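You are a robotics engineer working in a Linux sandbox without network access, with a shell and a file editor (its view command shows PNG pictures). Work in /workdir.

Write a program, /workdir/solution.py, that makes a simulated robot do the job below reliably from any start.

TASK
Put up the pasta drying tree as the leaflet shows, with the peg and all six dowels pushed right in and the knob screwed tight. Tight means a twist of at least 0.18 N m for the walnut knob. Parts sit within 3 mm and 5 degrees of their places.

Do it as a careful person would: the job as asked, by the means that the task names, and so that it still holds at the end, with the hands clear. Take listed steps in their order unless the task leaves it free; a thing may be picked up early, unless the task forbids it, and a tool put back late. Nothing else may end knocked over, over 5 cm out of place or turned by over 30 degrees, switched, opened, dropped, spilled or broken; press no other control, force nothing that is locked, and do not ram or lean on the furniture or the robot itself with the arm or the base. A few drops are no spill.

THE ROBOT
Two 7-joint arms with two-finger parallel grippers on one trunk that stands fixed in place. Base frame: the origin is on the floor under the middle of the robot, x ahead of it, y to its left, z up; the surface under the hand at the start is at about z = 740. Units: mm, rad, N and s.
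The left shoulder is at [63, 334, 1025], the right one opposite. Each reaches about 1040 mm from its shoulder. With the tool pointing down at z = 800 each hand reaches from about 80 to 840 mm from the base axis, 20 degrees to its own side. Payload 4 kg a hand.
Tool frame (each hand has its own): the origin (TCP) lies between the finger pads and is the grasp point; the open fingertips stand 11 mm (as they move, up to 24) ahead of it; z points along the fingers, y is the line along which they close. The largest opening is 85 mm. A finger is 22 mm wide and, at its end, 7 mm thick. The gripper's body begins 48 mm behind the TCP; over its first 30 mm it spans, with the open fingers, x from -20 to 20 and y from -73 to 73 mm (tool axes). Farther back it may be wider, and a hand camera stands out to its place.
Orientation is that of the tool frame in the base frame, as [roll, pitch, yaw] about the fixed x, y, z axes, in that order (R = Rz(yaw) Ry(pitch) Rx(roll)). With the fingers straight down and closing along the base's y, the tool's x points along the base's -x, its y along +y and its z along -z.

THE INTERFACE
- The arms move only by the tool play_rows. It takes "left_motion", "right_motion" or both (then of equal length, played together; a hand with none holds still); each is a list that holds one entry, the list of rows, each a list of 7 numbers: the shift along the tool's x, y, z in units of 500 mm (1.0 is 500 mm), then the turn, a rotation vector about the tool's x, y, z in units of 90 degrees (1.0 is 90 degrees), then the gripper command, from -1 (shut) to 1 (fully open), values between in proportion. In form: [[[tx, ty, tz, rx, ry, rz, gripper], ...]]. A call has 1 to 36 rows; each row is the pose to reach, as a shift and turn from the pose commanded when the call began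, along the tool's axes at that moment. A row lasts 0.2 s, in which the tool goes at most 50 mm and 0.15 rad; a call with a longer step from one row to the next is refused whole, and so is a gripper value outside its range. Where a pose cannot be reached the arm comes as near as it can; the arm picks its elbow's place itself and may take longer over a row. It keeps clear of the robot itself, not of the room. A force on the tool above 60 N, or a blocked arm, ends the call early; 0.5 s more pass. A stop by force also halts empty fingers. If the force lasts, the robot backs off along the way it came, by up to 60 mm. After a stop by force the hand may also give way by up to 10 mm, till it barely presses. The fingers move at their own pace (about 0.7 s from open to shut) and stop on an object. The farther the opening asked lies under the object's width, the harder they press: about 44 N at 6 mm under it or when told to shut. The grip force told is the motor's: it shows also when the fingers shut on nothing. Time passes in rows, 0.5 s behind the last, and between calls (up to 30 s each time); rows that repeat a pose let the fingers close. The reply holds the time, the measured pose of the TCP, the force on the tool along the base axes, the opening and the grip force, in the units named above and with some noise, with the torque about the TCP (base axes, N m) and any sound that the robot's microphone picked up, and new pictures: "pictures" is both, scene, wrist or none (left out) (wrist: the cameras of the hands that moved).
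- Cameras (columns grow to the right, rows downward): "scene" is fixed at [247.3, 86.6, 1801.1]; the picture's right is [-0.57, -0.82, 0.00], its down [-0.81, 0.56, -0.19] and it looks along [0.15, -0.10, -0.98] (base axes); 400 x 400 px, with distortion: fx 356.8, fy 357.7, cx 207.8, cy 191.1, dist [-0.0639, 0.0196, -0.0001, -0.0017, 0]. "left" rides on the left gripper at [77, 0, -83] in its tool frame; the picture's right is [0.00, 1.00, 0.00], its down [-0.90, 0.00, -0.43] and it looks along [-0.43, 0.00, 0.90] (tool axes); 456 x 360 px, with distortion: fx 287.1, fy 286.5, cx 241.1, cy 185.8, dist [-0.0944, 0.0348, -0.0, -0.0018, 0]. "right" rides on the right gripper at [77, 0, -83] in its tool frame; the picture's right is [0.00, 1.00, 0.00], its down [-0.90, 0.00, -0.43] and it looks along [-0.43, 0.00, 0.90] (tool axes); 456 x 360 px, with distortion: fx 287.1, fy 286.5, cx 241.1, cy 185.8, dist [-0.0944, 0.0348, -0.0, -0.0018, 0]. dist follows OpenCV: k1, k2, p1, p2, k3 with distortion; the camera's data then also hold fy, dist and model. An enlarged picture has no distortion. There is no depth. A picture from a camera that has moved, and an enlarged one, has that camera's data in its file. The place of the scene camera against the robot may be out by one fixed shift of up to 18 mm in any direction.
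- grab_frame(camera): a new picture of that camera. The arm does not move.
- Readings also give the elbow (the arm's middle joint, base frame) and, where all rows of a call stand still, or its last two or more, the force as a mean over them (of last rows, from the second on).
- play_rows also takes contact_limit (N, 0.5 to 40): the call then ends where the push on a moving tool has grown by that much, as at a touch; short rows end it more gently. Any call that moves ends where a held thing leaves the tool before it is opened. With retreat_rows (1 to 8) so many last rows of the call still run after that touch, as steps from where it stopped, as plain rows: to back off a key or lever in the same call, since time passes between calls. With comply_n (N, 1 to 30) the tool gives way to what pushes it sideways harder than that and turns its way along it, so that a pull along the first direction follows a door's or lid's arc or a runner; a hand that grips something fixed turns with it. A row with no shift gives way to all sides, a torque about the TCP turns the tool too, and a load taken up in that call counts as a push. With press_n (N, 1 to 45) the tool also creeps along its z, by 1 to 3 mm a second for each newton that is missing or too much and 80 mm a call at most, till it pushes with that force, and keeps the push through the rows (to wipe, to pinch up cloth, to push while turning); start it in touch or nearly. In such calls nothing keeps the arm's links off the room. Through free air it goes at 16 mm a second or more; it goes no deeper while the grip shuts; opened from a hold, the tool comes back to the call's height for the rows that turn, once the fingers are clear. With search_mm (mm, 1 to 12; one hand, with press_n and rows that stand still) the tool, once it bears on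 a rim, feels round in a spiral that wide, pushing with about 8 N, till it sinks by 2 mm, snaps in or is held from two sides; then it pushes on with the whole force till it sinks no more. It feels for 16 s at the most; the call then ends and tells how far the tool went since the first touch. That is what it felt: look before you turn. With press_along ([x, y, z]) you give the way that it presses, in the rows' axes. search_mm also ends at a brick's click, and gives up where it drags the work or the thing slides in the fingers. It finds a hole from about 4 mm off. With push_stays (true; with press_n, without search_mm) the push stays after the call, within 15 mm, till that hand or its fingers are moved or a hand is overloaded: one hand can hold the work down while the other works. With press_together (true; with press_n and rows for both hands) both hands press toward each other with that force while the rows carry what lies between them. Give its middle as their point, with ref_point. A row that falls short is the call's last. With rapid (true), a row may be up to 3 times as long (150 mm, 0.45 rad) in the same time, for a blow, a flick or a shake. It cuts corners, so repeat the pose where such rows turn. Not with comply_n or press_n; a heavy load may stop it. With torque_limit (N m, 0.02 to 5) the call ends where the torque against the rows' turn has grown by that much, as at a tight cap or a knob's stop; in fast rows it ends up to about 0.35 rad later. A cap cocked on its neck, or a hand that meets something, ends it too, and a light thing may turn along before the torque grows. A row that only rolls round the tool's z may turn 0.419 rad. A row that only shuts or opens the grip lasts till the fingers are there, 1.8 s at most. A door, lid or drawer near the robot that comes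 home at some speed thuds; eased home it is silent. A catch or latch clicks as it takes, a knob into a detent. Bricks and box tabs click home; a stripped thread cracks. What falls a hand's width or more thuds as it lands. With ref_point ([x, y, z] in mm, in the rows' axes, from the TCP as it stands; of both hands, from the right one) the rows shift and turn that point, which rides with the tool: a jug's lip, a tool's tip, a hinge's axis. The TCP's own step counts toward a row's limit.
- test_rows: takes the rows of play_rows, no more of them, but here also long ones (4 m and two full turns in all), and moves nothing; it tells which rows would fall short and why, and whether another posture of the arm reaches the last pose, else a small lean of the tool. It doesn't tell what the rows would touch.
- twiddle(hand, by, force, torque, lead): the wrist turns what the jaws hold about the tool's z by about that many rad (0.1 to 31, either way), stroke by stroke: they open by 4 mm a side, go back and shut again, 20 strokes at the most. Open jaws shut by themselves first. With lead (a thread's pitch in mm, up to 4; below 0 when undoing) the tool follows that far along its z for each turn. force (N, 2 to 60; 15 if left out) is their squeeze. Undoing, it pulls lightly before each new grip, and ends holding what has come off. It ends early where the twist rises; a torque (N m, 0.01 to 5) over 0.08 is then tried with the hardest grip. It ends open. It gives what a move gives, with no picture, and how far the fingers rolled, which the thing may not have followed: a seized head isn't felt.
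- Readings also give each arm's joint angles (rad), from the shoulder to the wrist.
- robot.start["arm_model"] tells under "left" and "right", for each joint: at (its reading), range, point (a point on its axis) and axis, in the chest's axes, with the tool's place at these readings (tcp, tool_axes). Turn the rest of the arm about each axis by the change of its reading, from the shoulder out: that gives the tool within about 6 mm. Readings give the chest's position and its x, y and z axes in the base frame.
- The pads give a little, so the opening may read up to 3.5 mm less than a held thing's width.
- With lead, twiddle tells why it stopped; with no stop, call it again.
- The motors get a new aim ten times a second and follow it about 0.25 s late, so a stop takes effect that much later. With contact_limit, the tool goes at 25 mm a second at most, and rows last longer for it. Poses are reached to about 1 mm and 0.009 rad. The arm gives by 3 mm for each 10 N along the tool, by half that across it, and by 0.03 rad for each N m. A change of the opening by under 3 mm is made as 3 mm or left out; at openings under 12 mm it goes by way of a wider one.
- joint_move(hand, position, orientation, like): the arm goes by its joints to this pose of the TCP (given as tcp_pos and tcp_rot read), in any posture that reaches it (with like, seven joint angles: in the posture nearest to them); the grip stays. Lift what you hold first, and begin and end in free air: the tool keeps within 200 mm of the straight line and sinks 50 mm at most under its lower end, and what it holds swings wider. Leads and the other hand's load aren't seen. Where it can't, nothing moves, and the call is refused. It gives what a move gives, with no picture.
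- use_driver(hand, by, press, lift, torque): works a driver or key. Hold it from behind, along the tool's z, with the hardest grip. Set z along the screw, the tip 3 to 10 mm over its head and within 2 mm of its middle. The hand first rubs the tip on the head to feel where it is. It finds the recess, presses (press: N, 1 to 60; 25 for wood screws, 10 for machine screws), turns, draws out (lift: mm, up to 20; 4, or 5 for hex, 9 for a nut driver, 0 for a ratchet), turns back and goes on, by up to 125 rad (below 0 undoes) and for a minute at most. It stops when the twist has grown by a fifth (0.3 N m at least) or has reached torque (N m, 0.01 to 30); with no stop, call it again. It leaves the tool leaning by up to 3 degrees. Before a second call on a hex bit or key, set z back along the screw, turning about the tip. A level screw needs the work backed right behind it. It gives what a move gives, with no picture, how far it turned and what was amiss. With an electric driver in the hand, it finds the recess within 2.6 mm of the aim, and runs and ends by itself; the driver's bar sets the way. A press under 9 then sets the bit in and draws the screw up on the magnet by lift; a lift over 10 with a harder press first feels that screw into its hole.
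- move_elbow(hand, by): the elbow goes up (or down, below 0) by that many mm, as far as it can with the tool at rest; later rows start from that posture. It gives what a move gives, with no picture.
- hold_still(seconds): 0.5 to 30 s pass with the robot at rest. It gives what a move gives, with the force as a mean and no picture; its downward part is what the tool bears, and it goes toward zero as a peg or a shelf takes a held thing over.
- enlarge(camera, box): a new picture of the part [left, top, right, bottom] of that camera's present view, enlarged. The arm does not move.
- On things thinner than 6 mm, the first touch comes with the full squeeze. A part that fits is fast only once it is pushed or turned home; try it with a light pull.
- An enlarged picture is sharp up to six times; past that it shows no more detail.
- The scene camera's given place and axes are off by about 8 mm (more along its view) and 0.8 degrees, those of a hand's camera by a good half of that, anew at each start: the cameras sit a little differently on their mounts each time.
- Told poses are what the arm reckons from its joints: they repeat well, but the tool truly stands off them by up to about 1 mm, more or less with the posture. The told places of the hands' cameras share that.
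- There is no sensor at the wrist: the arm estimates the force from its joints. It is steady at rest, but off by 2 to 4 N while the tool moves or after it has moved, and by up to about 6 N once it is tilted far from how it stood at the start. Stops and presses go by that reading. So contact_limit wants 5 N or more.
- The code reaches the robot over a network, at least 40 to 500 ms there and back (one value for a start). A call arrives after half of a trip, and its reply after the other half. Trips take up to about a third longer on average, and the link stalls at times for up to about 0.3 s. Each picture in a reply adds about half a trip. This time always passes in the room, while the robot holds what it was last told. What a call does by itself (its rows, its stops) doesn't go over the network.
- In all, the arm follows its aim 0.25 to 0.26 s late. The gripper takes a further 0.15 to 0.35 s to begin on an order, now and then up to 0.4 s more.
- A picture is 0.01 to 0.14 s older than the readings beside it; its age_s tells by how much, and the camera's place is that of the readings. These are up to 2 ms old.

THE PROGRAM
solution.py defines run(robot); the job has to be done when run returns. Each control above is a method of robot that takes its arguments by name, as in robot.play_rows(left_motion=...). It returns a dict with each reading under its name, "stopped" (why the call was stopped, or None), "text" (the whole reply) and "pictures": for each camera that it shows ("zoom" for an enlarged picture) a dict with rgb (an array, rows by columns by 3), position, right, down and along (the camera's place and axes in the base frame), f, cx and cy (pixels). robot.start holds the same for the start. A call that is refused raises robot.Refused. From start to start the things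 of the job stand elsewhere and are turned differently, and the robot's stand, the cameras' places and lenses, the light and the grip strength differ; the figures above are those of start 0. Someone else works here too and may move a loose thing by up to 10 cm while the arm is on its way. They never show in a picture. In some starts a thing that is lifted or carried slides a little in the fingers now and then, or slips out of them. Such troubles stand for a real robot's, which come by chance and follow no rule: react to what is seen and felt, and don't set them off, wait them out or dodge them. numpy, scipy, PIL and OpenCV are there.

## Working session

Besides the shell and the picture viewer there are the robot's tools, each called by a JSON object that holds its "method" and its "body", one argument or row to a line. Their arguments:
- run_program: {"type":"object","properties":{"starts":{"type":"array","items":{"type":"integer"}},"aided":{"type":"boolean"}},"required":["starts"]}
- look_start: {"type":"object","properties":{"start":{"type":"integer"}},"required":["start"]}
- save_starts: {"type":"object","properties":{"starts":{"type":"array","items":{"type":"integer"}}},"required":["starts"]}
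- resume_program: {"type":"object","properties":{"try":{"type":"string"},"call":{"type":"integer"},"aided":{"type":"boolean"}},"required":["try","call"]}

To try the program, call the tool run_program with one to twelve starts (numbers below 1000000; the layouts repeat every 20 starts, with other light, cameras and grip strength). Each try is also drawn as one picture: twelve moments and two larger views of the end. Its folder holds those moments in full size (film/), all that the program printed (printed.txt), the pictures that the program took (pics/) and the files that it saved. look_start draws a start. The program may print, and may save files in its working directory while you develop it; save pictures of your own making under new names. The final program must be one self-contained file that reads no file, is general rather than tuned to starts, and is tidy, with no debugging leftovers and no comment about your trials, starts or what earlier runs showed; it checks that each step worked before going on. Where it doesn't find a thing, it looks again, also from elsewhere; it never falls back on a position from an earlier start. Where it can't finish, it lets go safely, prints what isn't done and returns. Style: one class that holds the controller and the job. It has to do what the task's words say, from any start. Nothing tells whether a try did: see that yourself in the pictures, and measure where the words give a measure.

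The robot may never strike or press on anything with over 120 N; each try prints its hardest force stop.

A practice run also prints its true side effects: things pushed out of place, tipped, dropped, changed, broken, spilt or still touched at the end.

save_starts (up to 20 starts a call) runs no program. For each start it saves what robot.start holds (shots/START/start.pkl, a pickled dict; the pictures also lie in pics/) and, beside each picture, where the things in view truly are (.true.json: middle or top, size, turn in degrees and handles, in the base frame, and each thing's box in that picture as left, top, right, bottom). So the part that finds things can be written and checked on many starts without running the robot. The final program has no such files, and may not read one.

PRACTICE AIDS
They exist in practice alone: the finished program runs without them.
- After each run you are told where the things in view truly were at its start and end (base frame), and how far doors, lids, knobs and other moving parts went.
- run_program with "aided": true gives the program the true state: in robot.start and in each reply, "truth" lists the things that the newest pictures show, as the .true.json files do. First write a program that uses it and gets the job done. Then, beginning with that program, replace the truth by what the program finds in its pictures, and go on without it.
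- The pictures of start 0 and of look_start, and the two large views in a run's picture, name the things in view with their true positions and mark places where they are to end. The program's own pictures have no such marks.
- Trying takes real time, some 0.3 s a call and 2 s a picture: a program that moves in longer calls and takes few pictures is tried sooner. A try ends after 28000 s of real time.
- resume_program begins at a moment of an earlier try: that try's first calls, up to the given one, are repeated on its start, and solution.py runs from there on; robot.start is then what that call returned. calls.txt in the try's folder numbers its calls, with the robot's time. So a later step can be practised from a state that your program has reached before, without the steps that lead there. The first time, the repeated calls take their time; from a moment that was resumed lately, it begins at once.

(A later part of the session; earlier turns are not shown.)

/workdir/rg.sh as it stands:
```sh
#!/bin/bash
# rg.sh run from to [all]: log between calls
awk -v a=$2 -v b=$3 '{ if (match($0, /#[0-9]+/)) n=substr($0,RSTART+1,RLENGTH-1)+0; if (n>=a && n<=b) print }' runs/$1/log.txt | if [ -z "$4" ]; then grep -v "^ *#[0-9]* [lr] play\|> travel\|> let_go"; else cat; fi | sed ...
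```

{"method": "run_program", "body": {
  "starts": [2,3,6,7,8,12,15,16,17,19],
  "aided": true
}}

```text
start 2: the program ran to its end; ended at 2526 s after 992 calls; force stops 0; side effects: none; picture: runs/033_start2/film.png
truly, at the start (base frame, mm): marble foot middle [380.0, -53.0, 773.0], turned -166.0 degrees; beech post middle [417.0, -358.0, 751.0], turned 22.0 degrees; walnut peg middle [447.0, -201.0, 748.0], turned 34.0 degrees; walnut head middle [614.0, -59.0, 753.0], turned -110.0 degrees; beech dowel middle [567.0, 282.0, 761.0], turned -26.0 degrees; beech dowel middle [552.0, 251.0, 761.0], turned -26.0 degrees; beech dowel middle [538.0, 221.0, 761.0], turned -26.0 degrees; beech dowel middle [523.0, 190.0, 761.0], turned -26.0 degrees; beech dowel middle [508.0, 159.0, 761.0], turned -26.0 degrees; beech dowel middle [494.0, 129.0, 761.0], turned -26.0 degrees; walnut knob middle [547.0, -317.0, 754.0], turned 54.0 degrees; dowel rest middle [530.0, 205.0, 750.0], turned -116.0 degrees
truly, at the end (base frame, mm): marble foot middle [380.0, -46.0, 773.0], turned -104.0 degrees; beech post middle [380.0, -46.0, 880.0], turned 76.0 degrees; walnut peg middle [387.0, -48.0, 787.0], turned -104.0 degrees; walnut head middle [380.0, -46.0, 969.0], turned -165.0 degrees; beech dowel middle [439.0, 15.0, 969.0], turned -134.0 degrees; beech dowel middle [462.0, -67.0, 969.0], turned 165.0 degrees; beech dowel middle [403.0, -128.0, 970.0], turned 106.0 degrees; beech dowel middle [320.0, -106.0, 970.0], turned 45.0 degrees; beech dowel middle [297.0, -25.0, 969.0], turned -14.0 degrees; beech dowel middle [357.0, 36.0, 970.0], turned -74.0 degrees; walnut knob middle [380.0, -46.0, 996.0], turned 145.0 degrees
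calls 988 t 2525.5 tree ['foot', 'post', 'peg', 'head', 'knob', 'dowel 2', 'dowel 1', 'dowel 3', 'dowel 5', 'dowel 4', 'dowel 6']
Mishap: the post has left the fingers. #60
Mishap: the peg has left the fingers. #153
Mishap: the head has left the fingers. #244
Mishap: the knob has left the fingers. #317
Mishap: the dowel 5 has left the fingers. #436
Mishap: the dowel 6 has left the fingers. #525 #988

start 3: the program ran to its end; ended at 3266 s after 1253 calls; force stops 0; side effects: none; picture: runs/033_start3/film.png
truly, at the start (base frame, mm): marble foot middle [429.0, 50.0, 773.0], turned 89.0 degrees; beech post middle [698.0, -193.0, 751.0], turned -1.0 degrees; walnut peg middle [420.0, -281.0, 748.0], turned 51.0 degrees; walnut head middle [577.0, -56.0, 753.0], turned 122.0 degrees; beech dowel middle [502.0, 346.0, 761.0], turned 7.0 degrees; beech dowel middle [506.0, 313.0, 761.0], turned 7.0 degrees; beech dowel middle [510.0, 279.0, 761.0], turned 7.0 degrees; beech dowel middle [514.0, 245.0, 761.0], turned 7.0 degrees; beech dowel middle [518.0, 211.0, 761.0], turned 7.0 degrees; beech dowel middle [522.0, 178.0, 761.0], turned 7.0 degrees; walnut knob middle [496.0, -163.0, 754.0], turned -93.0 degrees; dowel rest middle [512.0, 262.0, 750.0], turned -83.0 degrees
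truly, at the end (base frame, mm): marble foot middle [435.0, -27.0, 773.0], turned 77.0 degrees; beech post middle [435.0, -26.0, 880.0], turned -104.0 degrees; walnut peg middle [442.0, -28.0, 787.0], turned -13.0 degrees; walnut head middle [435.0, -27.0, 969.0], turned -105.0 degrees; beech dowel middle [495.0, 34.0, 970.0], turned 45.0 degrees; beech dowel middle [517.0, -48.0, 970.0], turned -14.0 degrees; beech dowel middle [457.0, -109.0, 968.0], turned -75.0 degrees; beech dowel middle [374.0, -86.0, 970.0], turned 44.0 degrees; beech dowel middle [353.0, -6.0, 969.0], turned 166.0 degrees; beech dowel middle [523.0, 67.0, 745.0], turned 5.0 degrees; walnut knob middle [435.0, -26.0, 996.0], turned 120.0 degrees; dowel rest middle [512.0, 262.0, 750.0], turned -83.0 degrees
calls 1251 t 3265.9 tree ['foot', 'post', 'peg', 'head', 'knob', 'dowel 1', 'dowel 2', 'dowel 3', 'dowel 5', 'dowel 4']
Mishap: the post has left the fingers. #82
Mishap: the peg has left the fingers. #178
Mishap: the head has left the fingers. #303
Mishap: the knob has left the fingers. #377
Mishap: the knob has left the fingers. #427
Mishap: the dowel 2 has left the fingers. #527
Mishap: the dowel 1 has left the fingers. #604
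Mishap: there is no way to grip the dowel 6. #1037 #1251

start 6: the program ran to its end; ended at 3054 s after 1255 calls; force stops 0; side effects: gk tree head is still touched; picture: runs/033_start6/film.png
truly, at the start (base frame, mm): marble foot middle [698.0, -56.0, 773.0], turned 46.0 degrees; beech post middle [640.0, -306.0, 751.0], turned -1.0 degrees; walnut peg middle [458.0, -311.0, 748.0], turned -97.0 degrees; walnut head middle [485.0, -19.0, 753.0], turned -54.0 degrees; beech dowel middle [579.0, 328.0, 761.0], turned -30.0 degrees; beech dowel middle [562.0, 299.0, 761.0], turned -30.0 degrees; beech dowel middle [545.0, 269.0, 761.0], turned -30.0 degrees; beech dowel middle [528.0, 240.0, 761.0], turned -30.0 degrees; beech dowel middle [511.0, 210.0, 761.0], turned -30.0 degrees; beech dowel middle [494.0, 181.0, 761.0], turned -30.0 degrees; walnut knob middle [770.0, -274.0, 754.0], turned -166.0 degrees; dowel rest middle [536.0, 254.0, 750.0], turned -120.0 degrees
truly, at the end (base frame, mm): marble foot middle [489.0, -48.0, 773.0], turned 76.0 degrees; beech post middle [489.0, -45.0, 881.0], turned -104.0 degrees; walnut peg middle [496.0, -50.0, 787.0], turned 76.0 degrees; walnut head middle [489.0, -42.0, 970.0], turned 16.0 degrees; beech dowel middle [547.0, 20.0, 969.0], turned -133.0 degrees; beech dowel middle [571.0, -62.0, 971.0], turned 167.0 degrees; beech dowel middle [512.0, -123.0, 972.0], turned 106.0 degrees; beech dowel middle [429.0, -102.0, 972.0], turned 45.0 degrees; beech dowel middle [406.0, -20.0, 968.0], turned 165.0 degrees; beech dowel middle [465.0, 40.0, 968.0], turned 106.0 degrees; walnut knob middle [488.0, -41.0, 997.0], turned -64.0 degrees; dowel rest middle [536.0, 254.0, 750.0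], turned -120.0 degrees
calls 1251 t 3054.2 tree ['foot', 'post', 'peg', 'head', 'knob', 'dowel 2', 'dowel 3', 'dowel 1', 'dowel 5', 'dowel 4', 'dowel 6']
Mishap: the head has left the fingers. #46
Mishap: the post has left the fingers. #164
Mishap: the post has left the fingers. #249
Mishap: the peg has left the fingers. #361
Mishap: the head has left the fingers. #496
Mishap: the knob has left the fingers. #575
Mishap: the dowel 5 has left the fingers. #707
Mishap: the dowel 1 has left the fingers. #793 #1251

start 7: the program ran to its end; ended at 1509 s after 580 calls; force stops 0; side effects: none; picture: runs/033_start7/film.png
truly, at the start (base frame, mm): marble foot middle [507.0, 45.0, 773.0], turned 124.0 degrees; beech post middle [582.0, -229.0, 751.0], turned -18.0 degrees; walnut peg middle [331.0, -193.0, 748.0], turned 178.0 degrees; walnut head middle [393.0, -126.0, 753.0], turned 175.0 degrees; beech dowel middle [601.0, 411.0, 761.0], turned -36.0 degrees; beech dowel middle [581.0, 384.0, 761.0], turned -36.0 degrees; beech dowel middle [561.0, 356.0, 761.0], turned -36.0 degrees; beech dowel middle [541.0, 329.0, 761.0], turned -36.0 degrees; beech dowel middle [521.0, 301.0, 761.0], turned -36.0 degrees; beech dowel middle [501.0, 274.0, 761.0], turned -36.0 degrees; walnut knob middle [404.0, -261.0, 754.0], turned -126.0 degrees; dowel rest middle [551.0, 342.0, 750.0], turned -126.0 degrees; leaflet middle [827.0, 79.0, 873.0], turned -94.0 degrees
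truly, at the end (base frame, mm): marble foot middle [484.0, 34.0, 773.0], turned -155.0 degrees; beech post middle [484.0, 34.0, 880.0], turned -155.0 degrees; walnut peg middle [403.0, -233.0, 748.0], turned 32.0 degrees; walnut head middle [393.0, -126.0, 753.0], turned 175.0 degrees; beech dowel middle [601.0, 411.0, 761.0], turned -36.0 degrees; beech dowel middle [581.0, 384.0, 761.0], turned -36.0 degrees; beech dowel middle [561.0, 356.0, 761.0], turned -36.0 degrees; beech dowel middle [541.0, 329.0, 761.0], turned -36.0 degrees; beech dowel middle [521.0, 301.0, 761.0], turned -36.0 degrees; beech dowel middle [501.0, 274.0, 761.0], turned -36.0 degrees; walnut knob middle [404.0, -261.0, 754.0], turned -126.0 degrees
calls 578 t 1509.2 tree ['foot', 'post']
Mishap: the post has left the fingers. #82
Mishap: the peg has left the fingers. #197
Mishap: there is no way to grip the peg. #278
Mishap: the peg is not to be seen. #366
Mishap: the peg is not to be seen. #453
Mishap: the peg is not to be seen. #577
Not done: peg, head, knob, dowel 1, dowel 2, dowel 3, dowel 4, dowel 5, dowel 6. #578

start 8: the program ran to its end; ended at 2675 s after 958 calls; force stops 0; side effects: none; picture: runs/033_start8/film.png
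truly, at the start (base frame, mm): marble foot middle [461.0, -31.0, 773.0], turned 129.0 degrees; beech post middle [587.0, -284.0, 751.0], turned -10.0 degrees; walnut peg middle [463.0, -177.0, 748.0], turned -90.0 degrees; walnut head middle [359.0, -387.0, 753.0], turned 56.0 degrees; beech dowel middle [457.0, 335.0, 761.0], turned 25.0 degrees; beech dowel middle [472.0, 304.0, 761.0], turned 25.0 degrees; beech dowel middle [486.0, 273.0, 761.0], turned 25.0 degrees; beech dowel middle [500.0, 242.0, 761.0], turned 25.0 degrees; beech dowel middle [514.0, 211.0, 761.0], turned 25.0 degrees; beech dowel middle [529.0, 180.0, 761.0], turned 25.0 degrees; walnut knob middle [477.0, -320.0, 754.0], turned -123.0 degrees; dowel rest middle [493.0, 257.0, 750.0], turned -65.0 degrees
truly, at the end (base frame, mm): marble foot middle [462.0, -21.0, 773.0], turned -104.0 degrees; beech post middle [462.0, -21.0, 880.0], turned -105.0 degrees; walnut peg middle [469.0, -23.0, 787.0], turned 76.0 degrees; walnut head middle [462.0, -21.0, 969.0], turned -45.0 degrees; beech dowel middle [439.0, 61.0, 969.0], turned 106.0 degrees; beech dowel middle [522.0, 39.0, 969.0], turned 45.0 degrees; beech dowel middle [544.0, -44.0, 969.0], turned 165.0 degrees; beech dowel middle [483.0, -104.0, 969.0], turned 104.0 degrees; beech dowel middle [402.0, -81.0, 969.0], turned 45.0 degrees; beech dowel middle [380.0, 2.0, 970.0], turned 164.0 degrees; walnut knob middle [462.0, -21.0, 996.0], turned 104.0 degrees
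calls 954 t 2674.8 tree ['foot', 'post', 'peg', 'head', 'knob', 'dowel 4', 'dowel 3', 'dowel 1', 'dowel 2', 'dowel 6', 'dowel 5']
Mishap: the post has left the fingers. #90
Mishap: the peg has left the fingers. #191
Mishap: the head has left the fingers. #287
Mishap: the knob has left the fingers. #367
Mishap: the dowel 6 has left the fingers. #499
Mishap: the dowel 6 has left the fingers. #583 #954

start 12: the program ran to its end; ended at 2732 s after 1071 calls; force stops 0; side effects: none; picture: runs/033_start12/film.png
truly, at the start (base frame, mm): marble foot middle [414.0, -72.0, 773.0], turned -136.0 degrees; beech post middle [535.0, -367.0, 751.0], turned -14.0 degrees; walnut peg middle [379.0, -285.0, 748.0], turned 6.0 degrees; walnut head middle [607.0, -93.0, 753.0], turned 42.0 degrees; beech dowel middle [536.0, 302.0, 761.0], turned -31.0 degrees; beech dowel middle [518.0, 273.0, 761.0], turned -31.0 degrees; beech dowel middle [501.0, 244.0, 761.0], turned -31.0 degrees; beech dowel middle [483.0, 214.0, 761.0], turned -31.0 degrees; beech dowel middle [466.0, 185.0, 761.0], turned -31.0 degrees; beech dowel middle [448.0, 156.0, 761.0], turned -31.0 degrees; walnut knob middle [452.0, -235.0, 754.0], turned 67.0 degrees; dowel rest middle [492.0, 228.0, 750.0], turned -121.0 degrees; leaflet middle [809.0, -73.0, 873.0], turned -80.0 degrees
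truly, at the end (base frame, mm): marble foot middle [442.0, -49.0, 773.0], turned -104.0 degrees; beech post middle [443.0, -50.0, 880.0], turned -104.0 degrees; walnut peg middle [450.0, -51.0, 787.0], turned 76.0 degrees; walnut head middle [443.0, -50.0, 969.0], turned 16.0 degrees; beech dowel middle [502.0, 11.0, 970.0], turned -135.0 degrees; beech dowel middle [526.0, -68.0, 970.0], turned 168.0 degrees; beech dowel middle [467.0, -131.0, 970.0], turned -74.0 degrees; beech dowel middle [383.0, -111.0, 970.0], turned -134.0 degrees; beech dowel middle [360.0, -29.0, 969.0], turned 165.0 degrees; beech dowel middle [419.0, 32.0, 970.0], turned -74.0 degrees; walnut knob middle [443.0, -50.0, 996.0], turned -11.0 degrees
calls 1066 t 2732.3 tree ['foot', 'post', 'peg', 'head', 'knob', 'dowel 2', 'dowel 1', 'dowel 3', 'dowel 5', 'dowel 4', 'dowel 6']
Mishap: the foot has left the fingers. #44
Mishap: the post has left the fingers. #123
Mishap: the peg has left the fingers. #220
Mishap: the head has left the fingers. #340
Mishap: the knob has left the fingers. #418
Mishap: the dowel 4 has left the fingers. #578
Mishap: the dowel 4 has left the fingers. #664 #1066

start 15: the program ran to its end; ended at 2649 s after 1120 calls; force stops 0; side effects: none; picture: runs/033_start15/film.png
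truly, at the start (base frame, mm): marble foot middle [636.0, -106.0, 773.0], turned -80.0 degrees; beech post middle [722.0, -358.0, 751.0], turned -25.0 degrees; walnut peg middle [501.0, -118.0, 748.0], turned -33.0 degrees; walnut head middle [458.0, -426.0, 753.0], turned -136.0 degrees; beech dowel middle [618.0, 258.0, 761.0], turned -16.0 degrees; beech dowel middle [609.0, 225.0, 761.0], turned -16.0 degrees; beech dowel middle [600.0, 192.0, 761.0], turned -16.0 degrees; beech dowel middle [591.0, 159.0, 761.0], turned -16.0 degrees; beech dowel middle [581.0, 127.0, 761.0], turned -16.0 degrees; beech dowel middle [572.0, 94.0, 761.0], turned -16.0 degrees; walnut knob middle [430.0, -244.0, 754.0], turned 71.0 degrees; dowel rest middle [595.0, 175.0, 750.0], turned -106.0 degrees
truly, at the end (base frame, mm): marble foot middle [423.0, 4.0, 773.0], turned -104.0 degrees; beech post middle [423.0, 4.0, 880.0], turned 76.0 degrees; walnut peg middle [430.0, 2.0, 787.0], turned 76.0 degrees; walnut head middle [423.0, 4.0, 969.0], turned 136.0 degrees; beech dowel middle [482.0, 65.0, 970.0], turned -134.0 degrees; beech dowel middle [505.0, -18.0, 969.0], turned 165.0 degrees; beech dowel middle [446.0, -78.0, 969.0], turned 106.0 degrees; beech dowel middle [364.0, -57.0, 969.0], turned 46.0 degrees; beech dowel middle [340.0, 25.0, 969.0], turned -15.0 degrees; beech dowel middle [399.0, 86.0, 971.0], turned 106.0 degrees; walnut knob middle [423.0, 4.0, 996.0], turned -20.0 degrees
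calls 1113 t 2649.1 tree ['foot', 'post', 'peg', 'head', 'knob', 'dowel 1', 'dowel 4', 'dowel 2', 'dowel 5', 'dowel 3', 'dowel 6']
Mishap: the post has left the fingers. #81
Mishap: the peg has left the fingers. #179
Mishap: the head has left the fingers. #272
Mishap: the knob has left the fingers. #350
Mishap: the dowel 6 has left the fingers. #482
Mishap: the dowel 3 has left the fingers. #588 #1113

start 16: the program ran to its end; ended at 3472 s after 1207 calls; force stops 0; side effects: none; picture: runs/033_start16/film.png
truly, at the start (base frame, mm): marble foot middle [336.0, 45.0, 773.0], turned -164.0 degrees; beech post middle [567.0, -304.0, 751.0], turned 19.0 degrees; walnut peg middle [309.0, -287.0, 748.0], turned 85.0 degrees; walnut head middle [500.0, -58.0, 753.0], turned -89.0 degrees; beech dowel middle [503.0, 397.0, 761.0], turned -20.0 degrees; beech dowel middle [491.0, 365.0, 761.0], turned -20.0 degrees; beech dowel middle [479.0, 333.0, 761.0], turned -20.0 degrees; beech dowel middle [468.0, 302.0, 761.0], turned -20.0 degrees; beech dowel middle [456.0, 270.0, 761.0], turned -20.0 degrees; beech dowel middle [444.0, 238.0, 761.0], turned -20.0 degrees; walnut knob middle [382.0, -394.0, 754.0], turned -80.0 degrees; dowel rest middle [473.0, 317.0, 750.0], turned -110.0 degrees; leaflet middle [757.0, 14.0, 873.0], turned -90.0 degrees
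truly, at the end (base frame, mm): marble foot middle [338.0, 53.0, 773.0], turned -104.0 degrees; beech post middle [338.0, 53.0, 880.0], turned -106.0 degrees; walnut peg middle [345.0, 51.0, 787.0], turned -104.0 degrees; walnut head middle [338.0, 53.0, 969.0], turned 14.0 degrees; beech dowel middle [400.0, 112.0, 970.0], turned -137.0 degrees; beech dowel middle [420.0, 29.0, 970.0], turned -16.0 degrees; beech dowel middle [358.0, -29.0, 970.0], turned -76.0 degrees; beech dowel middle [276.0, -6.0, 969.0], turned -136.0 degrees; beech dowel middle [256.0, 76.0, 968.0], turned 165.0 degrees; beech dowel middle [389.0, 135.0, 745.0], turned -5.0 degrees; walnut knob middle [338.0, 53.0, 996.0], turned -20.0 degrees; dowel rest middle [474.0, 320.0, 750.0], turned -110.0 degrees
calls 1201 t 3471.8 tree ['foot', 'post', 'peg', 'head', 'knob', 'dowel 1', 'dowel 2', 'dowel 4', 'dowel 6', 'dowel 5']
Mishap: the post has left the fingers. #63
Mishap: the peg has left the fingers. #157
Mishap: the head has left the fingers. #274
Mishap: the knob has left the fingers. #348
Mishap: the dowel 1 has left the fingers. #488
Mishap: the dowel 2 has left the fingers. #554
Mishap: there is no way to grip the dowel 3. #989
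Mishap: there is no way to grip the dowel 3. #1083 #1201

start 17: the program ran to its end; ended at 2541 s after 1008 calls; force stops 0; side effects: none; picture: runs/033_start17/film.png
truly, at the start (base frame, mm): marble foot middle [620.0, 22.0, 773.0], turned -138.0 degrees; beech post middle [680.0, -226.0, 751.0], turned 7.0 degrees; walnut peg middle [429.0, -160.0, 748.0], turned -147.0 degrees; walnut head middle [565.0, -196.0, 753.0], turned 43.0 degrees; beech dowel middle [507.0, 360.0, 761.0], turned -19.0 degrees; beech dowel middle [496.0, 328.0, 761.0], turned -19.0 degrees; beech dowel middle [485.0, 296.0, 761.0], turned -19.0 degrees; beech dowel middle [473.0, 264.0, 761.0], turned -19.0 degrees; beech dowel middle [462.0, 232.0, 761.0], turned -19.0 degrees; beech dowel middle [451.0, 200.0, 761.0], turned -19.0 degrees; walnut knob middle [432.0, -363.0, 754.0], turned -55.0 degrees; dowel rest middle [479.0, 280.0, 750.0], turned -109.0 degrees; leaflet middle [921.0, -69.0, 873.0], turned -84.0 degrees
truly, at the end (base frame, mm): marble foot middle [521.0, -17.0, 773.0], turned -104.0 degrees; beech post middle [521.0, -17.0, 880.0], turned 76.0 degrees; walnut peg middle [528.0, -18.0, 787.0], turned -104.0 degrees; walnut head middle [521.0, -17.0, 969.0], turned -44.0 degrees; beech dowel middle [498.0, 65.0, 971.0], turned 106.0 degrees; beech dowel middle [604.0, -37.0, 969.0], turned -14.0 degrees; beech dowel middle [547.0, -98.0, 969.0], turned -72.0 degrees; beech dowel middle [462.0, -78.0, 969.0], turned -134.0 degrees; beech dowel middle [438.0, 2.0, 969.0], turned 167.0 degrees; beech dowel middle [579.0, 46.0, 970.0], turned 48.0 degrees; walnut knob middle [521.0, -17.0, 996.0], turned 121.0 degrees
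calls 1005 t 2540.9 tree ['foot', 'post', 'peg', 'head', 'knob', 'dowel 1', 'dowel 2', 'dowel 3', 'dowel 6', 'dowel 4', 'dowel 5']
Mishap: the post has left the fingers. #83
Mishap: the peg has left the fingers. #182
Mishap: the head has left the fingers. #275
Mishap: the knob has left the fingers. #356
Mishap: the dowel 4 has left the fingers. #488
Mishap: the dowel 1 has left the fingers. #570 #1005

start 19: the program ran to its end; ended at 3199 s after 1254 calls; force stops 0; side effects: gk tree head is still touched; picture: runs/033_start19/film.png
truly, at the start (base frame, mm): marble foot middle [499.0, -37.0, 773.0], turned -100.0 degrees; beech post middle [515.0, -388.0, 751.0], turned -19.0 degrees; walnut peg middle [430.0, -237.0, 748.0], turned -98.0 degrees; walnut head middle [337.0, -162.0, 753.0], turned -154.0 degrees; beech dowel middle [470.0, 347.0, 761.0], turned 4.0 degrees; beech dowel middle [472.0, 313.0, 761.0], turned 4.0 degrees; beech dowel middle [475.0, 279.0, 761.0], turned 4.0 degrees; beech dowel middle [477.0, 245.0, 761.0], turned 4.0 degrees; beech dowel middle [479.0, 211.0, 761.0], turned 4.0 degrees; beech dowel middle [482.0, 177.0, 761.0], turned 4.0 degrees; walnut knob middle [636.0, -332.0, 754.0], turned 57.0 degrees; dowel rest middle [476.0, 262.0, 750.0], turned -86.0 degrees; leaflet middle [745.0, 64.0, 873.0], turned -86.0 degrees
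truly, at the end (base frame, mm): marble foot middle [500.0, -28.0, 773.0], turned -44.0 degrees; beech post middle [500.0, -29.0, 880.0], turned -44.0 degrees; walnut peg middle [505.0, -23.0, 787.0], turned 46.0 degrees; walnut head middle [500.0, -29.0, 969.0], turned 76.0 degrees; beech dowel middle [477.0, 53.0, 970.0], turned 106.0 degrees; beech dowel middle [559.0, 33.0, 970.0], turned 46.0 degrees; beech dowel middle [525.0, -110.0, 969.0], turned -73.0 degrees; beech dowel middle [583.0, -48.0, 970.0], turned 167.0 degrees; beech dowel middle [442.0, -90.0, 969.0], turned -133.0 degrees; beech dowel middle [500.0, 62.0, 745.0], turned 8.0 degrees; walnut knob middle [500.0, -29.0, 996.0], turned 98.0 degrees; leaflet middle [745.0, 64.0, 873.0], turned -86.0 degrees; dowel rest middle [476.0, 263.0, 750.0], turned -86.0 degrees
calls 1251 t 3199.3 tree ['foot', 'post', 'peg', 'head', 'knob', 'dowel 3', 'dowel 2', 'dowel 1', 'dowel 5', 'dowel 4']
Mishap: the post has left the fingers. #90
Mishap: the post has left the fingers. #162
Mishap: the peg has left the fingers. #270
Mishap: the head has left the fingers. #363
Mishap: the knob has left the fingers. #441
Mishap: the knob has left the fingers. #494
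Mishap: the dowel 2 has left the fingers. #651
Mishap: the dowel 1 has left the fingers. #725 #1251
```

```bash
cd /workdir; cat dry_033.txt | cut -c1-170; f() { ./rg.sh $1 $2 $3 | grep -v "> search\|> study\|seen #[0-9]* {}\|take_stock\|free_hands\|survey\|^!!\|$4" | cut -c1-140; echo; }; f 033_start7 198 460 dowel
```

```text
0 63s 412 [521. -22.] OK []
1 63s 413 [450.  19.] OK []
2 15s 381 [380. -53.] OK ['post toll']
3 279s 424 [425. -25.] OK ['right slack -4 to [432. -39. 941.] (1)']
4 114s 412 [515.   5.] OK []
5 286s 406 [517.  -3.] OK ['post toll']
6 136s 439 [485. -55.] OK ['relay head', 'relay peg']
7 389s 420 [507.  45.] OK ['left jump 2.7 at [ 429.  334. 1110.]']
8 406s 427 [461. -31.] OK ['left jump 2.2 at [ 458.  292. 1110.]', 'relay peg']
9 225s 420 [485.  35.] OK ['relay peg']
10 227s 406 [515. -25.] OK []
11 288s 400 [500. -39.] OK ['post toll']
12 103s 412 [414. -72.] OK ['post toll']
13 78s 408 [440.  80.] OK []
14 249s 405 [498.  34.] OK ['post toll', 'relay knob', 'knob toll']
15 83s 421 [425. -10.] OK []
16 139s 394 [336.  45.] OK []
17 45s 413 [515. -25.] OK []
18 175s 407 [485.  35.] OK ['left slack -24 to [ 290.  420. 1130.] (0)']
19 90s 423 [499. -37.] OK ['post toll', 'relay peg']
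> find_tree() #199
seen #221 {'head': [396.0, -123.0, 753.0]}
> fit_peg() #263
seen #267 {'peg': [99.0, -161.0, 755.0]}
> relay(right, peg, ..) #278
Mishap: there is no way to grip the peg. #278
> find_tree() #280
seen #302 {'head': [395.0, -123.0, 753.0]}
> fit_peg() #344
Mishap: the peg is not to be seen. #366
> find_tree() #367
seen #389 {'head': [396.0, -122.0, 753.0]}
seen #418 {'knob': [57.0, 164.0, 754.0]}
> fit_peg() #431
Mishap: the peg is not to be seen. #453
> find_tree() #454
```

```bash
cd /workdir && f() { ./rg.sh $1 $2 $3 | grep -v "> search\|> study\|seen #[0-9]* {}\|take_stock\|free_hands\|survey\|^!!\|$4" | cut -c1-140; echo; }; f 033_start19 1130 1251 "head True\|squeeze"; f 033_start3 1010 1090 "head True\|squeeze"
```

```text
fit #1132 dowel 5 True score 0.82 at [472.2 315.2 760.4] moved [-0.1  0.5  0. ] rot [-0.  0. -0.]
> line_up(..) #1135
fit #1138 dowel 5 True score 0.87 at [471.7  79.8 970.4] moved [0.3 0.8 0.7] rot [-0.2 -0.1  0.1]
depth dowel 5 7.7
> finish_dowel() #1146
fit #1148 dowel 5 True score 0.88 at [473.7  64.8 969.3] moved [-2.4 11.2 -0.3] rot [-0.2 -0.1 -0.7]
depth dowel 5 7.6
> push_by_end(..) #1148
> dowel_end(..) #1148
fit #1154 dowel 5 True score 0.94 at [473.7  64.8 969.1] moved [-0.   0.1 -0.2] rot [-0.5 -0.1  0.1]
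depth dowel 5 7.5
fit #1171 dowel 5 True score 0.86 at [474.5  56.6 969. ] moved [  1.9 -11.5   0.3] rot [0.5 0.2 1.2]
depth dowel 5 19.1
> fit_dowel() #1173
> turn_tree([-14.5  25.1  13. ]) #1173
> hold_tree(right, [499.5 -28.7 995.6], 58) #1178
> brace([-14.5  25.1  13. ]) #1184
> start_dowel(dowel 4) #1192
> bring(left, dowel 4, 8) #1192
> pick(left, dowel 4, .., ..) #1192
fit #1197 dowel 4 True score 0.94 at [470.3 349.1 760.4] moved [ 0.   0.7 -0.1] rot [-0.  -0.   0.1]
fit #1197 dowel 4 True score 0.94 at [470.3 349.1 760.3] moved [-0.  0. -0.] rot [-0.  0. -0.]
fit #1201 dowel 4 True score 0.82 at [470.4 349.1 760.3] moved [ 0.1  0.1 -0.1] rot [ 0. -0. -0.]
> line_up(..) #1205
fit #1208 dowel 4 True score 0.83 at [470.1  79.3 969.9] moved [-0.3  0.   0.1] rot [0.1 0.  0. ]
depth dowel 4 9.3
> finish_dowel() #1216
fit #1218 dowel 4 True score 0.85 at [474.1  65.9 969.2] moved [-2.5 11.7 -0.3] rot [-0.3 -0.1 -0.8]
depth dowel 4 7.0
> push_by_end(..) #1218
> dowel_end(..) #1218
fit #1224 dowel 4 True score 0.95 at [474.   65.8 967.7] moved [-0.1 -0.1 -1.5] rot [-1.1 -0.3 -0. ]
depth dowel 4 7.1
fit #1241 dowel 4 True score 0.86 at [476.7  56.7 969.4] moved [  1.9 -11.6   1.8] rot [1.3 0.4 1.3]
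depth dowel 4 18.8
> fit_dowel() #1243
> turn_tree([-29.   0.  13.]) #1243
> hold_tree(right, [500.  -28.6 995.6], 58) #1248
Error SystemError('dev limit') [('work', 1702), ('fit_dowel', 1661), ('turn_tree', 1587), ('play', 659), ('_o', 1749)]

fit #1011 dowel 4 True score 0.92 at [405.1  82.  970.6] moved [-0.5  0.1  0.1] rot [ 0.   0.  -0.2]
depth dowel 4 9.2
> finish_dowel() #1022
fit #1024 dowel 4 True score 0.88 at [412.   57.9 969. ] moved [-0.  -0.3 -0.1] rot [-0.1 -0.   0.1]
depth dowel 4 19.3
> fit_dowel() #1026
> turn_tree([-14.5 -25.1  13. ]) #1026
> hold_tree(right, [434.3 -26.8 995.5], 58) #1031
> relay(left, dowel 6, ..) #1037
Mishap: there is no way to grip the dowel 6. #1037
> find_tree() #1041
seen #1058 {'rest': [514.0, 259.0, 750.0]}
seen #1064 {'dowel 6': [526.0, 67.0, 745.0]}
settled #1076 dowel 6 score 0.84 at [522.6  66.8 744.7] axis [ 1.    0.08 -0.  ]
> fit_dowel() #1078
> turn_tree([-14.5 -25.1  13. ]) #1078
> relay(left, dowel 6, ..) #1078
Mishap: there is no way to grip the dowel 6. #1078
> find_tree() #1078
```

```bash
cd /workdir && ls && wc src/*.py && cat build.py && cat src/debug.py
```

```text
build.py
d1.py
d2.py
d3.py
d4.py
d5.py
d6.py
d7.py
d8.py
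d_a.txt
d_b.txt
dims.py
dry.py
dry2.py
dry3.py
dry4.py
dry5.py
dry_023.txt
dry_033.txt
dryall.sh
e1.py
e10.py
e2.py
e3.py
e4.py
e5.py
e6.py
e7.py
e8.py
e9.py
ed.py
fail_0_knob_4.pkl
fail_10_head_3.pkl
fail_15_peg_2.pkl
fail_15_post_1.pkl
fail_16_dowel_10.pkl
fail_16_post_1.pkl
fail_4_dowel_8.pkl
fail_6_knob_4.pkl
he7.pkl
ik2.py
kin.py
layouts.txt
lg.sh
mont.py
p.py
pics
pre.sh
pre_0_4.pkl
pre_10_3.pkl
pre_15_1.pkl
pre_15_2.pkl
pre_16_1.pkl
pre_16_10.pkl
pre_4_8.pkl
pre_6_4.pkl
probe2.py
probe_base.py
q1.py
rg.sh
runs
shots
solution.py
sq.sh
src
src_bak_019
src_bak_022
src_bak_025
src_bak_030
st.py
start0
t1.py
t10.py
t11.py
t2.py
t3.py
t4.py
t5.py
t6.py
t7.py
t8.py
t9.py
v1.py
view
views.py
vis.py
  560  3610 26771 src/a_geom.py
 1156  7184 63640 src/b_job.py
  113   927  7215 src/debug.py
 1829 11721 97626 total
import sys,glob,base64
parts=['src/a_geom.py','src/b_job.py']
if 'final' not in sys.argv: parts.append('src/debug.py')
parts+= [a for a in sys.argv[1:] if a.endswith('.py')]
src='\n\n'.join(open(p).read() for p in parts)
for a in sys.argv[1:]:
    if a.endswith('.pkl'): src+='\nimport base64\nSTATE=base64.b64decode(%r)\n'%base64.b64encode(open(a,'rb').read())
open('solution.py','w').write(src)
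exec(compile(src,'solution.py','exec'),{'__name__':'x'})
print('built',parts)
# ---- development only
import pickle, traceback, time as _time
np.set_printoptions(precision=2, suppress=True, linewidth=200)
_D = Record(calls=0, depth=0, looks=0, views=[])
LIMIT = [750, 4]
_D.mishaps = []
_print = print
def print(*a, **k):
    if a and str(a[0]).startswith('Mishap'): _D.mishaps.append(a[0]); a = (a[0], '#%d' % _D.calls)
    _print(*a, **k, flush=True)
def _short(x):
    if isinstance(x, np.ndarray) and x.shape == (4, 4): return str(x[:3, 3].round(1))
    if isinstance(x, (list, np.ndarray, Record)): return '..'
    return str(x)
def _wrap(name):
    f = getattr(DryingTree, name)
    def g(self, *a, **k):
        print('  ' * _D.depth + '> %s(%s) #%d' % (name, ', '.join(map(_short, a)), _D.calls)); _D.depth += 1
        try: return f(self, *a, **k)
        except RuntimeError as e:
            print('  ' * _D.depth + '!! ' + str(e)); raise
        finally: _D.depth -= 1
    setattr(DryingTree, name, g)
for _n in 'study survey calibrate set_foot pick put_down search bring carry line_up push_in hold_tree let_go travel free_hands find_tree relay turn_tree brace start_dowel finish_dowel take_stock squeeze_in push_by_end dowel_end peg_depth nudge_peg hold_post'.split() + [n for n in dir(DryingTree) if n.startswith('fit_')]:
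    if hasattr(DryingTree, _n): _wrap(_n)
_order = DryingTree.order
def _o(self, control, **a):
    h = a.get('hand') or ('left' if 'left_motion' in a else 'right' if 'right_motion' in a else None)
    if _D.calls > LIMIT[0] or len(_D.mishaps) > LIMIT[1]: raise SystemError('dev limit')
    _D.calls += 1
    try: return _order(self, control, **a)
    except self.robot.Refused as e:
        _D.calls -= 1; print('!! refused', e); raise
    finally:
        r = self.reading
        if h and (control != 'joint_move' or r['stopped'] or abs(self.joints(h) - a['like']).max() > 0.2):
            opt = {k: np.round(np.array(v, float), 2).tolist() for k, v in a.items() if not k.endswith('motion') and k not in ('press_along', 'position', 'orientation', 'hand')}
            if 'like' in a: opt['got'] = self.joints(h).round(2).tolist()
            extra = [x.replace('the force on the tool changed by as much as was asked; the commanded pose now lies on the row\'s line, as far along as the tool got', 'TOUCH') for x in r['text'].split('\n') if x and not x.startswith(('left', 'right', 'chest', 't:'))]
            print('  ' * _D.depth + '#%d %s %s %s F%s T%s op %.1f/%.0f' % (_D.calls, h[0], control[:4], r[h + '_tcp_pos'], r[h + '_wrist_force'], r[h + '_wrist_torque'], r[h + '_opening'], r[h + '_gripper_force']), opt or '', *extra)
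DryingTree.order = _o
_look = DryingTree.look
def _l(self, hand, points=None):
    v = _look(self, hand, points); _D.calls += 1; v.n = _D.calls; v.canvas = cv2.resize(v.smooth[..., ::-1].clip(0, 255).astype(np.uint8), None, fx=2, fy=2, interpolation=cv2.INTER_CUBIC)
    return v
DryingTree.look = _l
def _draw(self, name, v, ok, others=()):
    for u in seen_edges(v, self.body(name), others)[1]:
        cv2.circle(v.canvas, tuple(((u * 2 + .5) * 16).astype(int)), 18, (0, 255, 0) if ok else (0, 0, 255), -1, cv2.LINE_AA, 4)
    cv2.imwrite('o%03d.jpg' % v.n, v.canvas)
_fit = fit
def fit(*a, **k):
    r = _fit(*a, **k); _D.scores.append((r.support, r.score)); return r
_D.scores = []
_refit = DryingTree.refit
def _r(self, name, view, *a, **k):
    _D.scores = []; old = self.where[name]; ok = _refit(self, name, view, *a, **k); new = self.where[name]
    ref = kind(name).lead if name not in self.tree else frame(kind(name).middle)
    d = (new @ ref)[:3, 3] - (old @ ref)[:3, 3]
    print('  ' * _D.depth + 'fit #%d %s %s score %.2f at %s moved %s rot %s' % (view.n, name, bool(ok), max(_D.scores)[1], self.middle(name).round(1), d.round(1), np.degrees(rotvec(new @ inv(old))).round(1)))
    _draw(self, name, view, ok, self.surroundings(name, view)); return ok
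DryingTree.refit = _r
_mf = DryingTree.measure_foot
def _m(self, view, *a):
    _D.scores = []; ok = _mf(self, view, *a); print('  ' * _D.depth + 'foot #%d' % view.n, ok, round(max(_D.scores[1:])[1], 2), self.where['foot'][:3, 3], round(bearing(self.where['foot'][:3, 0]), 1)); _draw(self, 'foot', view, ok); return ok
DryingTree.measure_foot = _m
_st = DryingTree.settle
def _t(self, name, views, blob):
    r = _st(self, name, views, blob); print('  ' * _D.depth + 'settled #%d %s score %.2f at %s axis %s' % (views[0].n, name, r.score, moved(r.pose, kind(name).middle).round(1), r.pose[:3, 2]))
    old = self.where[name]; self.where[name] = r.pose
    for v in views: _draw(self, name, v, r.score > GOOD_FIT)
    self.where[name] = old; return r
DryingTree.settle = _t
_np = DryingTree.note_parts
def _p(self, view, names):
    s = _np(self, view, names); print('  ' * _D.depth + 'seen #%d' % view.n, {n: self.middle(n).round().tolist() for n in sorted(s)}); return s
DryingTree.note_parts = _p
_cal = DryingTree.calibrate
def _c(self, hand):
    old = self.mount[hand]; _cal(self, hand); e = inv(old) @ self.mount[hand]
    print('  mount', e[:3, 3], np.degrees(rotvec(e)), 'foot', self.where['foot'][:3, 3], round(bearing(self.where['foot'][:3, 0]), 1))
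DryingTree.calibrate = _c
_depth = DryingTree.depth
def _d(self, joint):
    d = _depth(self, joint)
    if (_D.calls, d) != getattr(_D, 'last', None): print('  ' * _D.depth + 'depth %s %.1f' % (joint.name, d))
    _D.last = _D.calls, d; return d
DryingTree.depth = _d
_sq = DryingTree.squeeze
def _s(self, force, shifts):
    r = _sq(self, force, shifts); print('  ' * _D.depth + 'squeeze %.0f span %.1f L %s R %s FL %s FR %s' % (force, norm((self.tool('right') - self.tool('left'))[:2, 3]), r[0], r[1], self.force('left'), self.force('right'))); return r
DryingTree.squeeze = _s
def _save(self, tag):
    pickle.dump(({k: v for k, v in self.__dict__.items() if k not in ('robot', 'surveys')}, _D.calls), open('state_%03d_%s.pkl' % (_D.calls, tag), 'wb'))
def _stepwrap(name):
    f = getattr(DryingTree, name)
    def g(self, *a, **k):
        _save(self, name); return f(self, *a, **k)
    setattr(DryingTree, name, g)
for _n in dir(DryingTree):
    if _n.startswith(('fit_', 'set_foot')): _stepwrap(_n)
def run(robot):
    import sys, io, contextlib
    if 'STATE' in globals():
        job = DryingTree.__new__(DryingTree); d, _D.calls = pickle.loads(STATE); job.__dict__.update(d); job.robot = robot
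        job.backdrop = job.backdrop if isinstance(job.backdrop, cKDTree) else cKDTree(job.backdrop); job.way_out = getattr(job, 'way_out', {}); job.pending = getattr(job, 'pending', None); job.doubts = getattr(job, 'doubts', {}); job.upset = getattr(job, 'upset', set()); job.balks = getattr(job, 'balks', [])
    else: job = DryingTree(robot)
    with open('log.txt', 'w') as f, contextlib.redirect_stdout(f):
        try: experiment(job) if 'experiment' in globals() else job.work()
        except Exception as e: print('Error', repr(e), [(x.name, x.lineno) for x in traceback.extract_tb(e.__traceback__) if x.name != 'g'][-5:])
        _save(job, 'end')
    L = open('log.txt').read().split('\n')
    print('calls', _D.calls, 't', job.reading['t'], 'tree', job.tree); print('\n'.join(list(dict.fromkeys(x.strip() for x in L if 'Mishap' in x or 'Error' in x or 'Not done' in x))[:8]))
```

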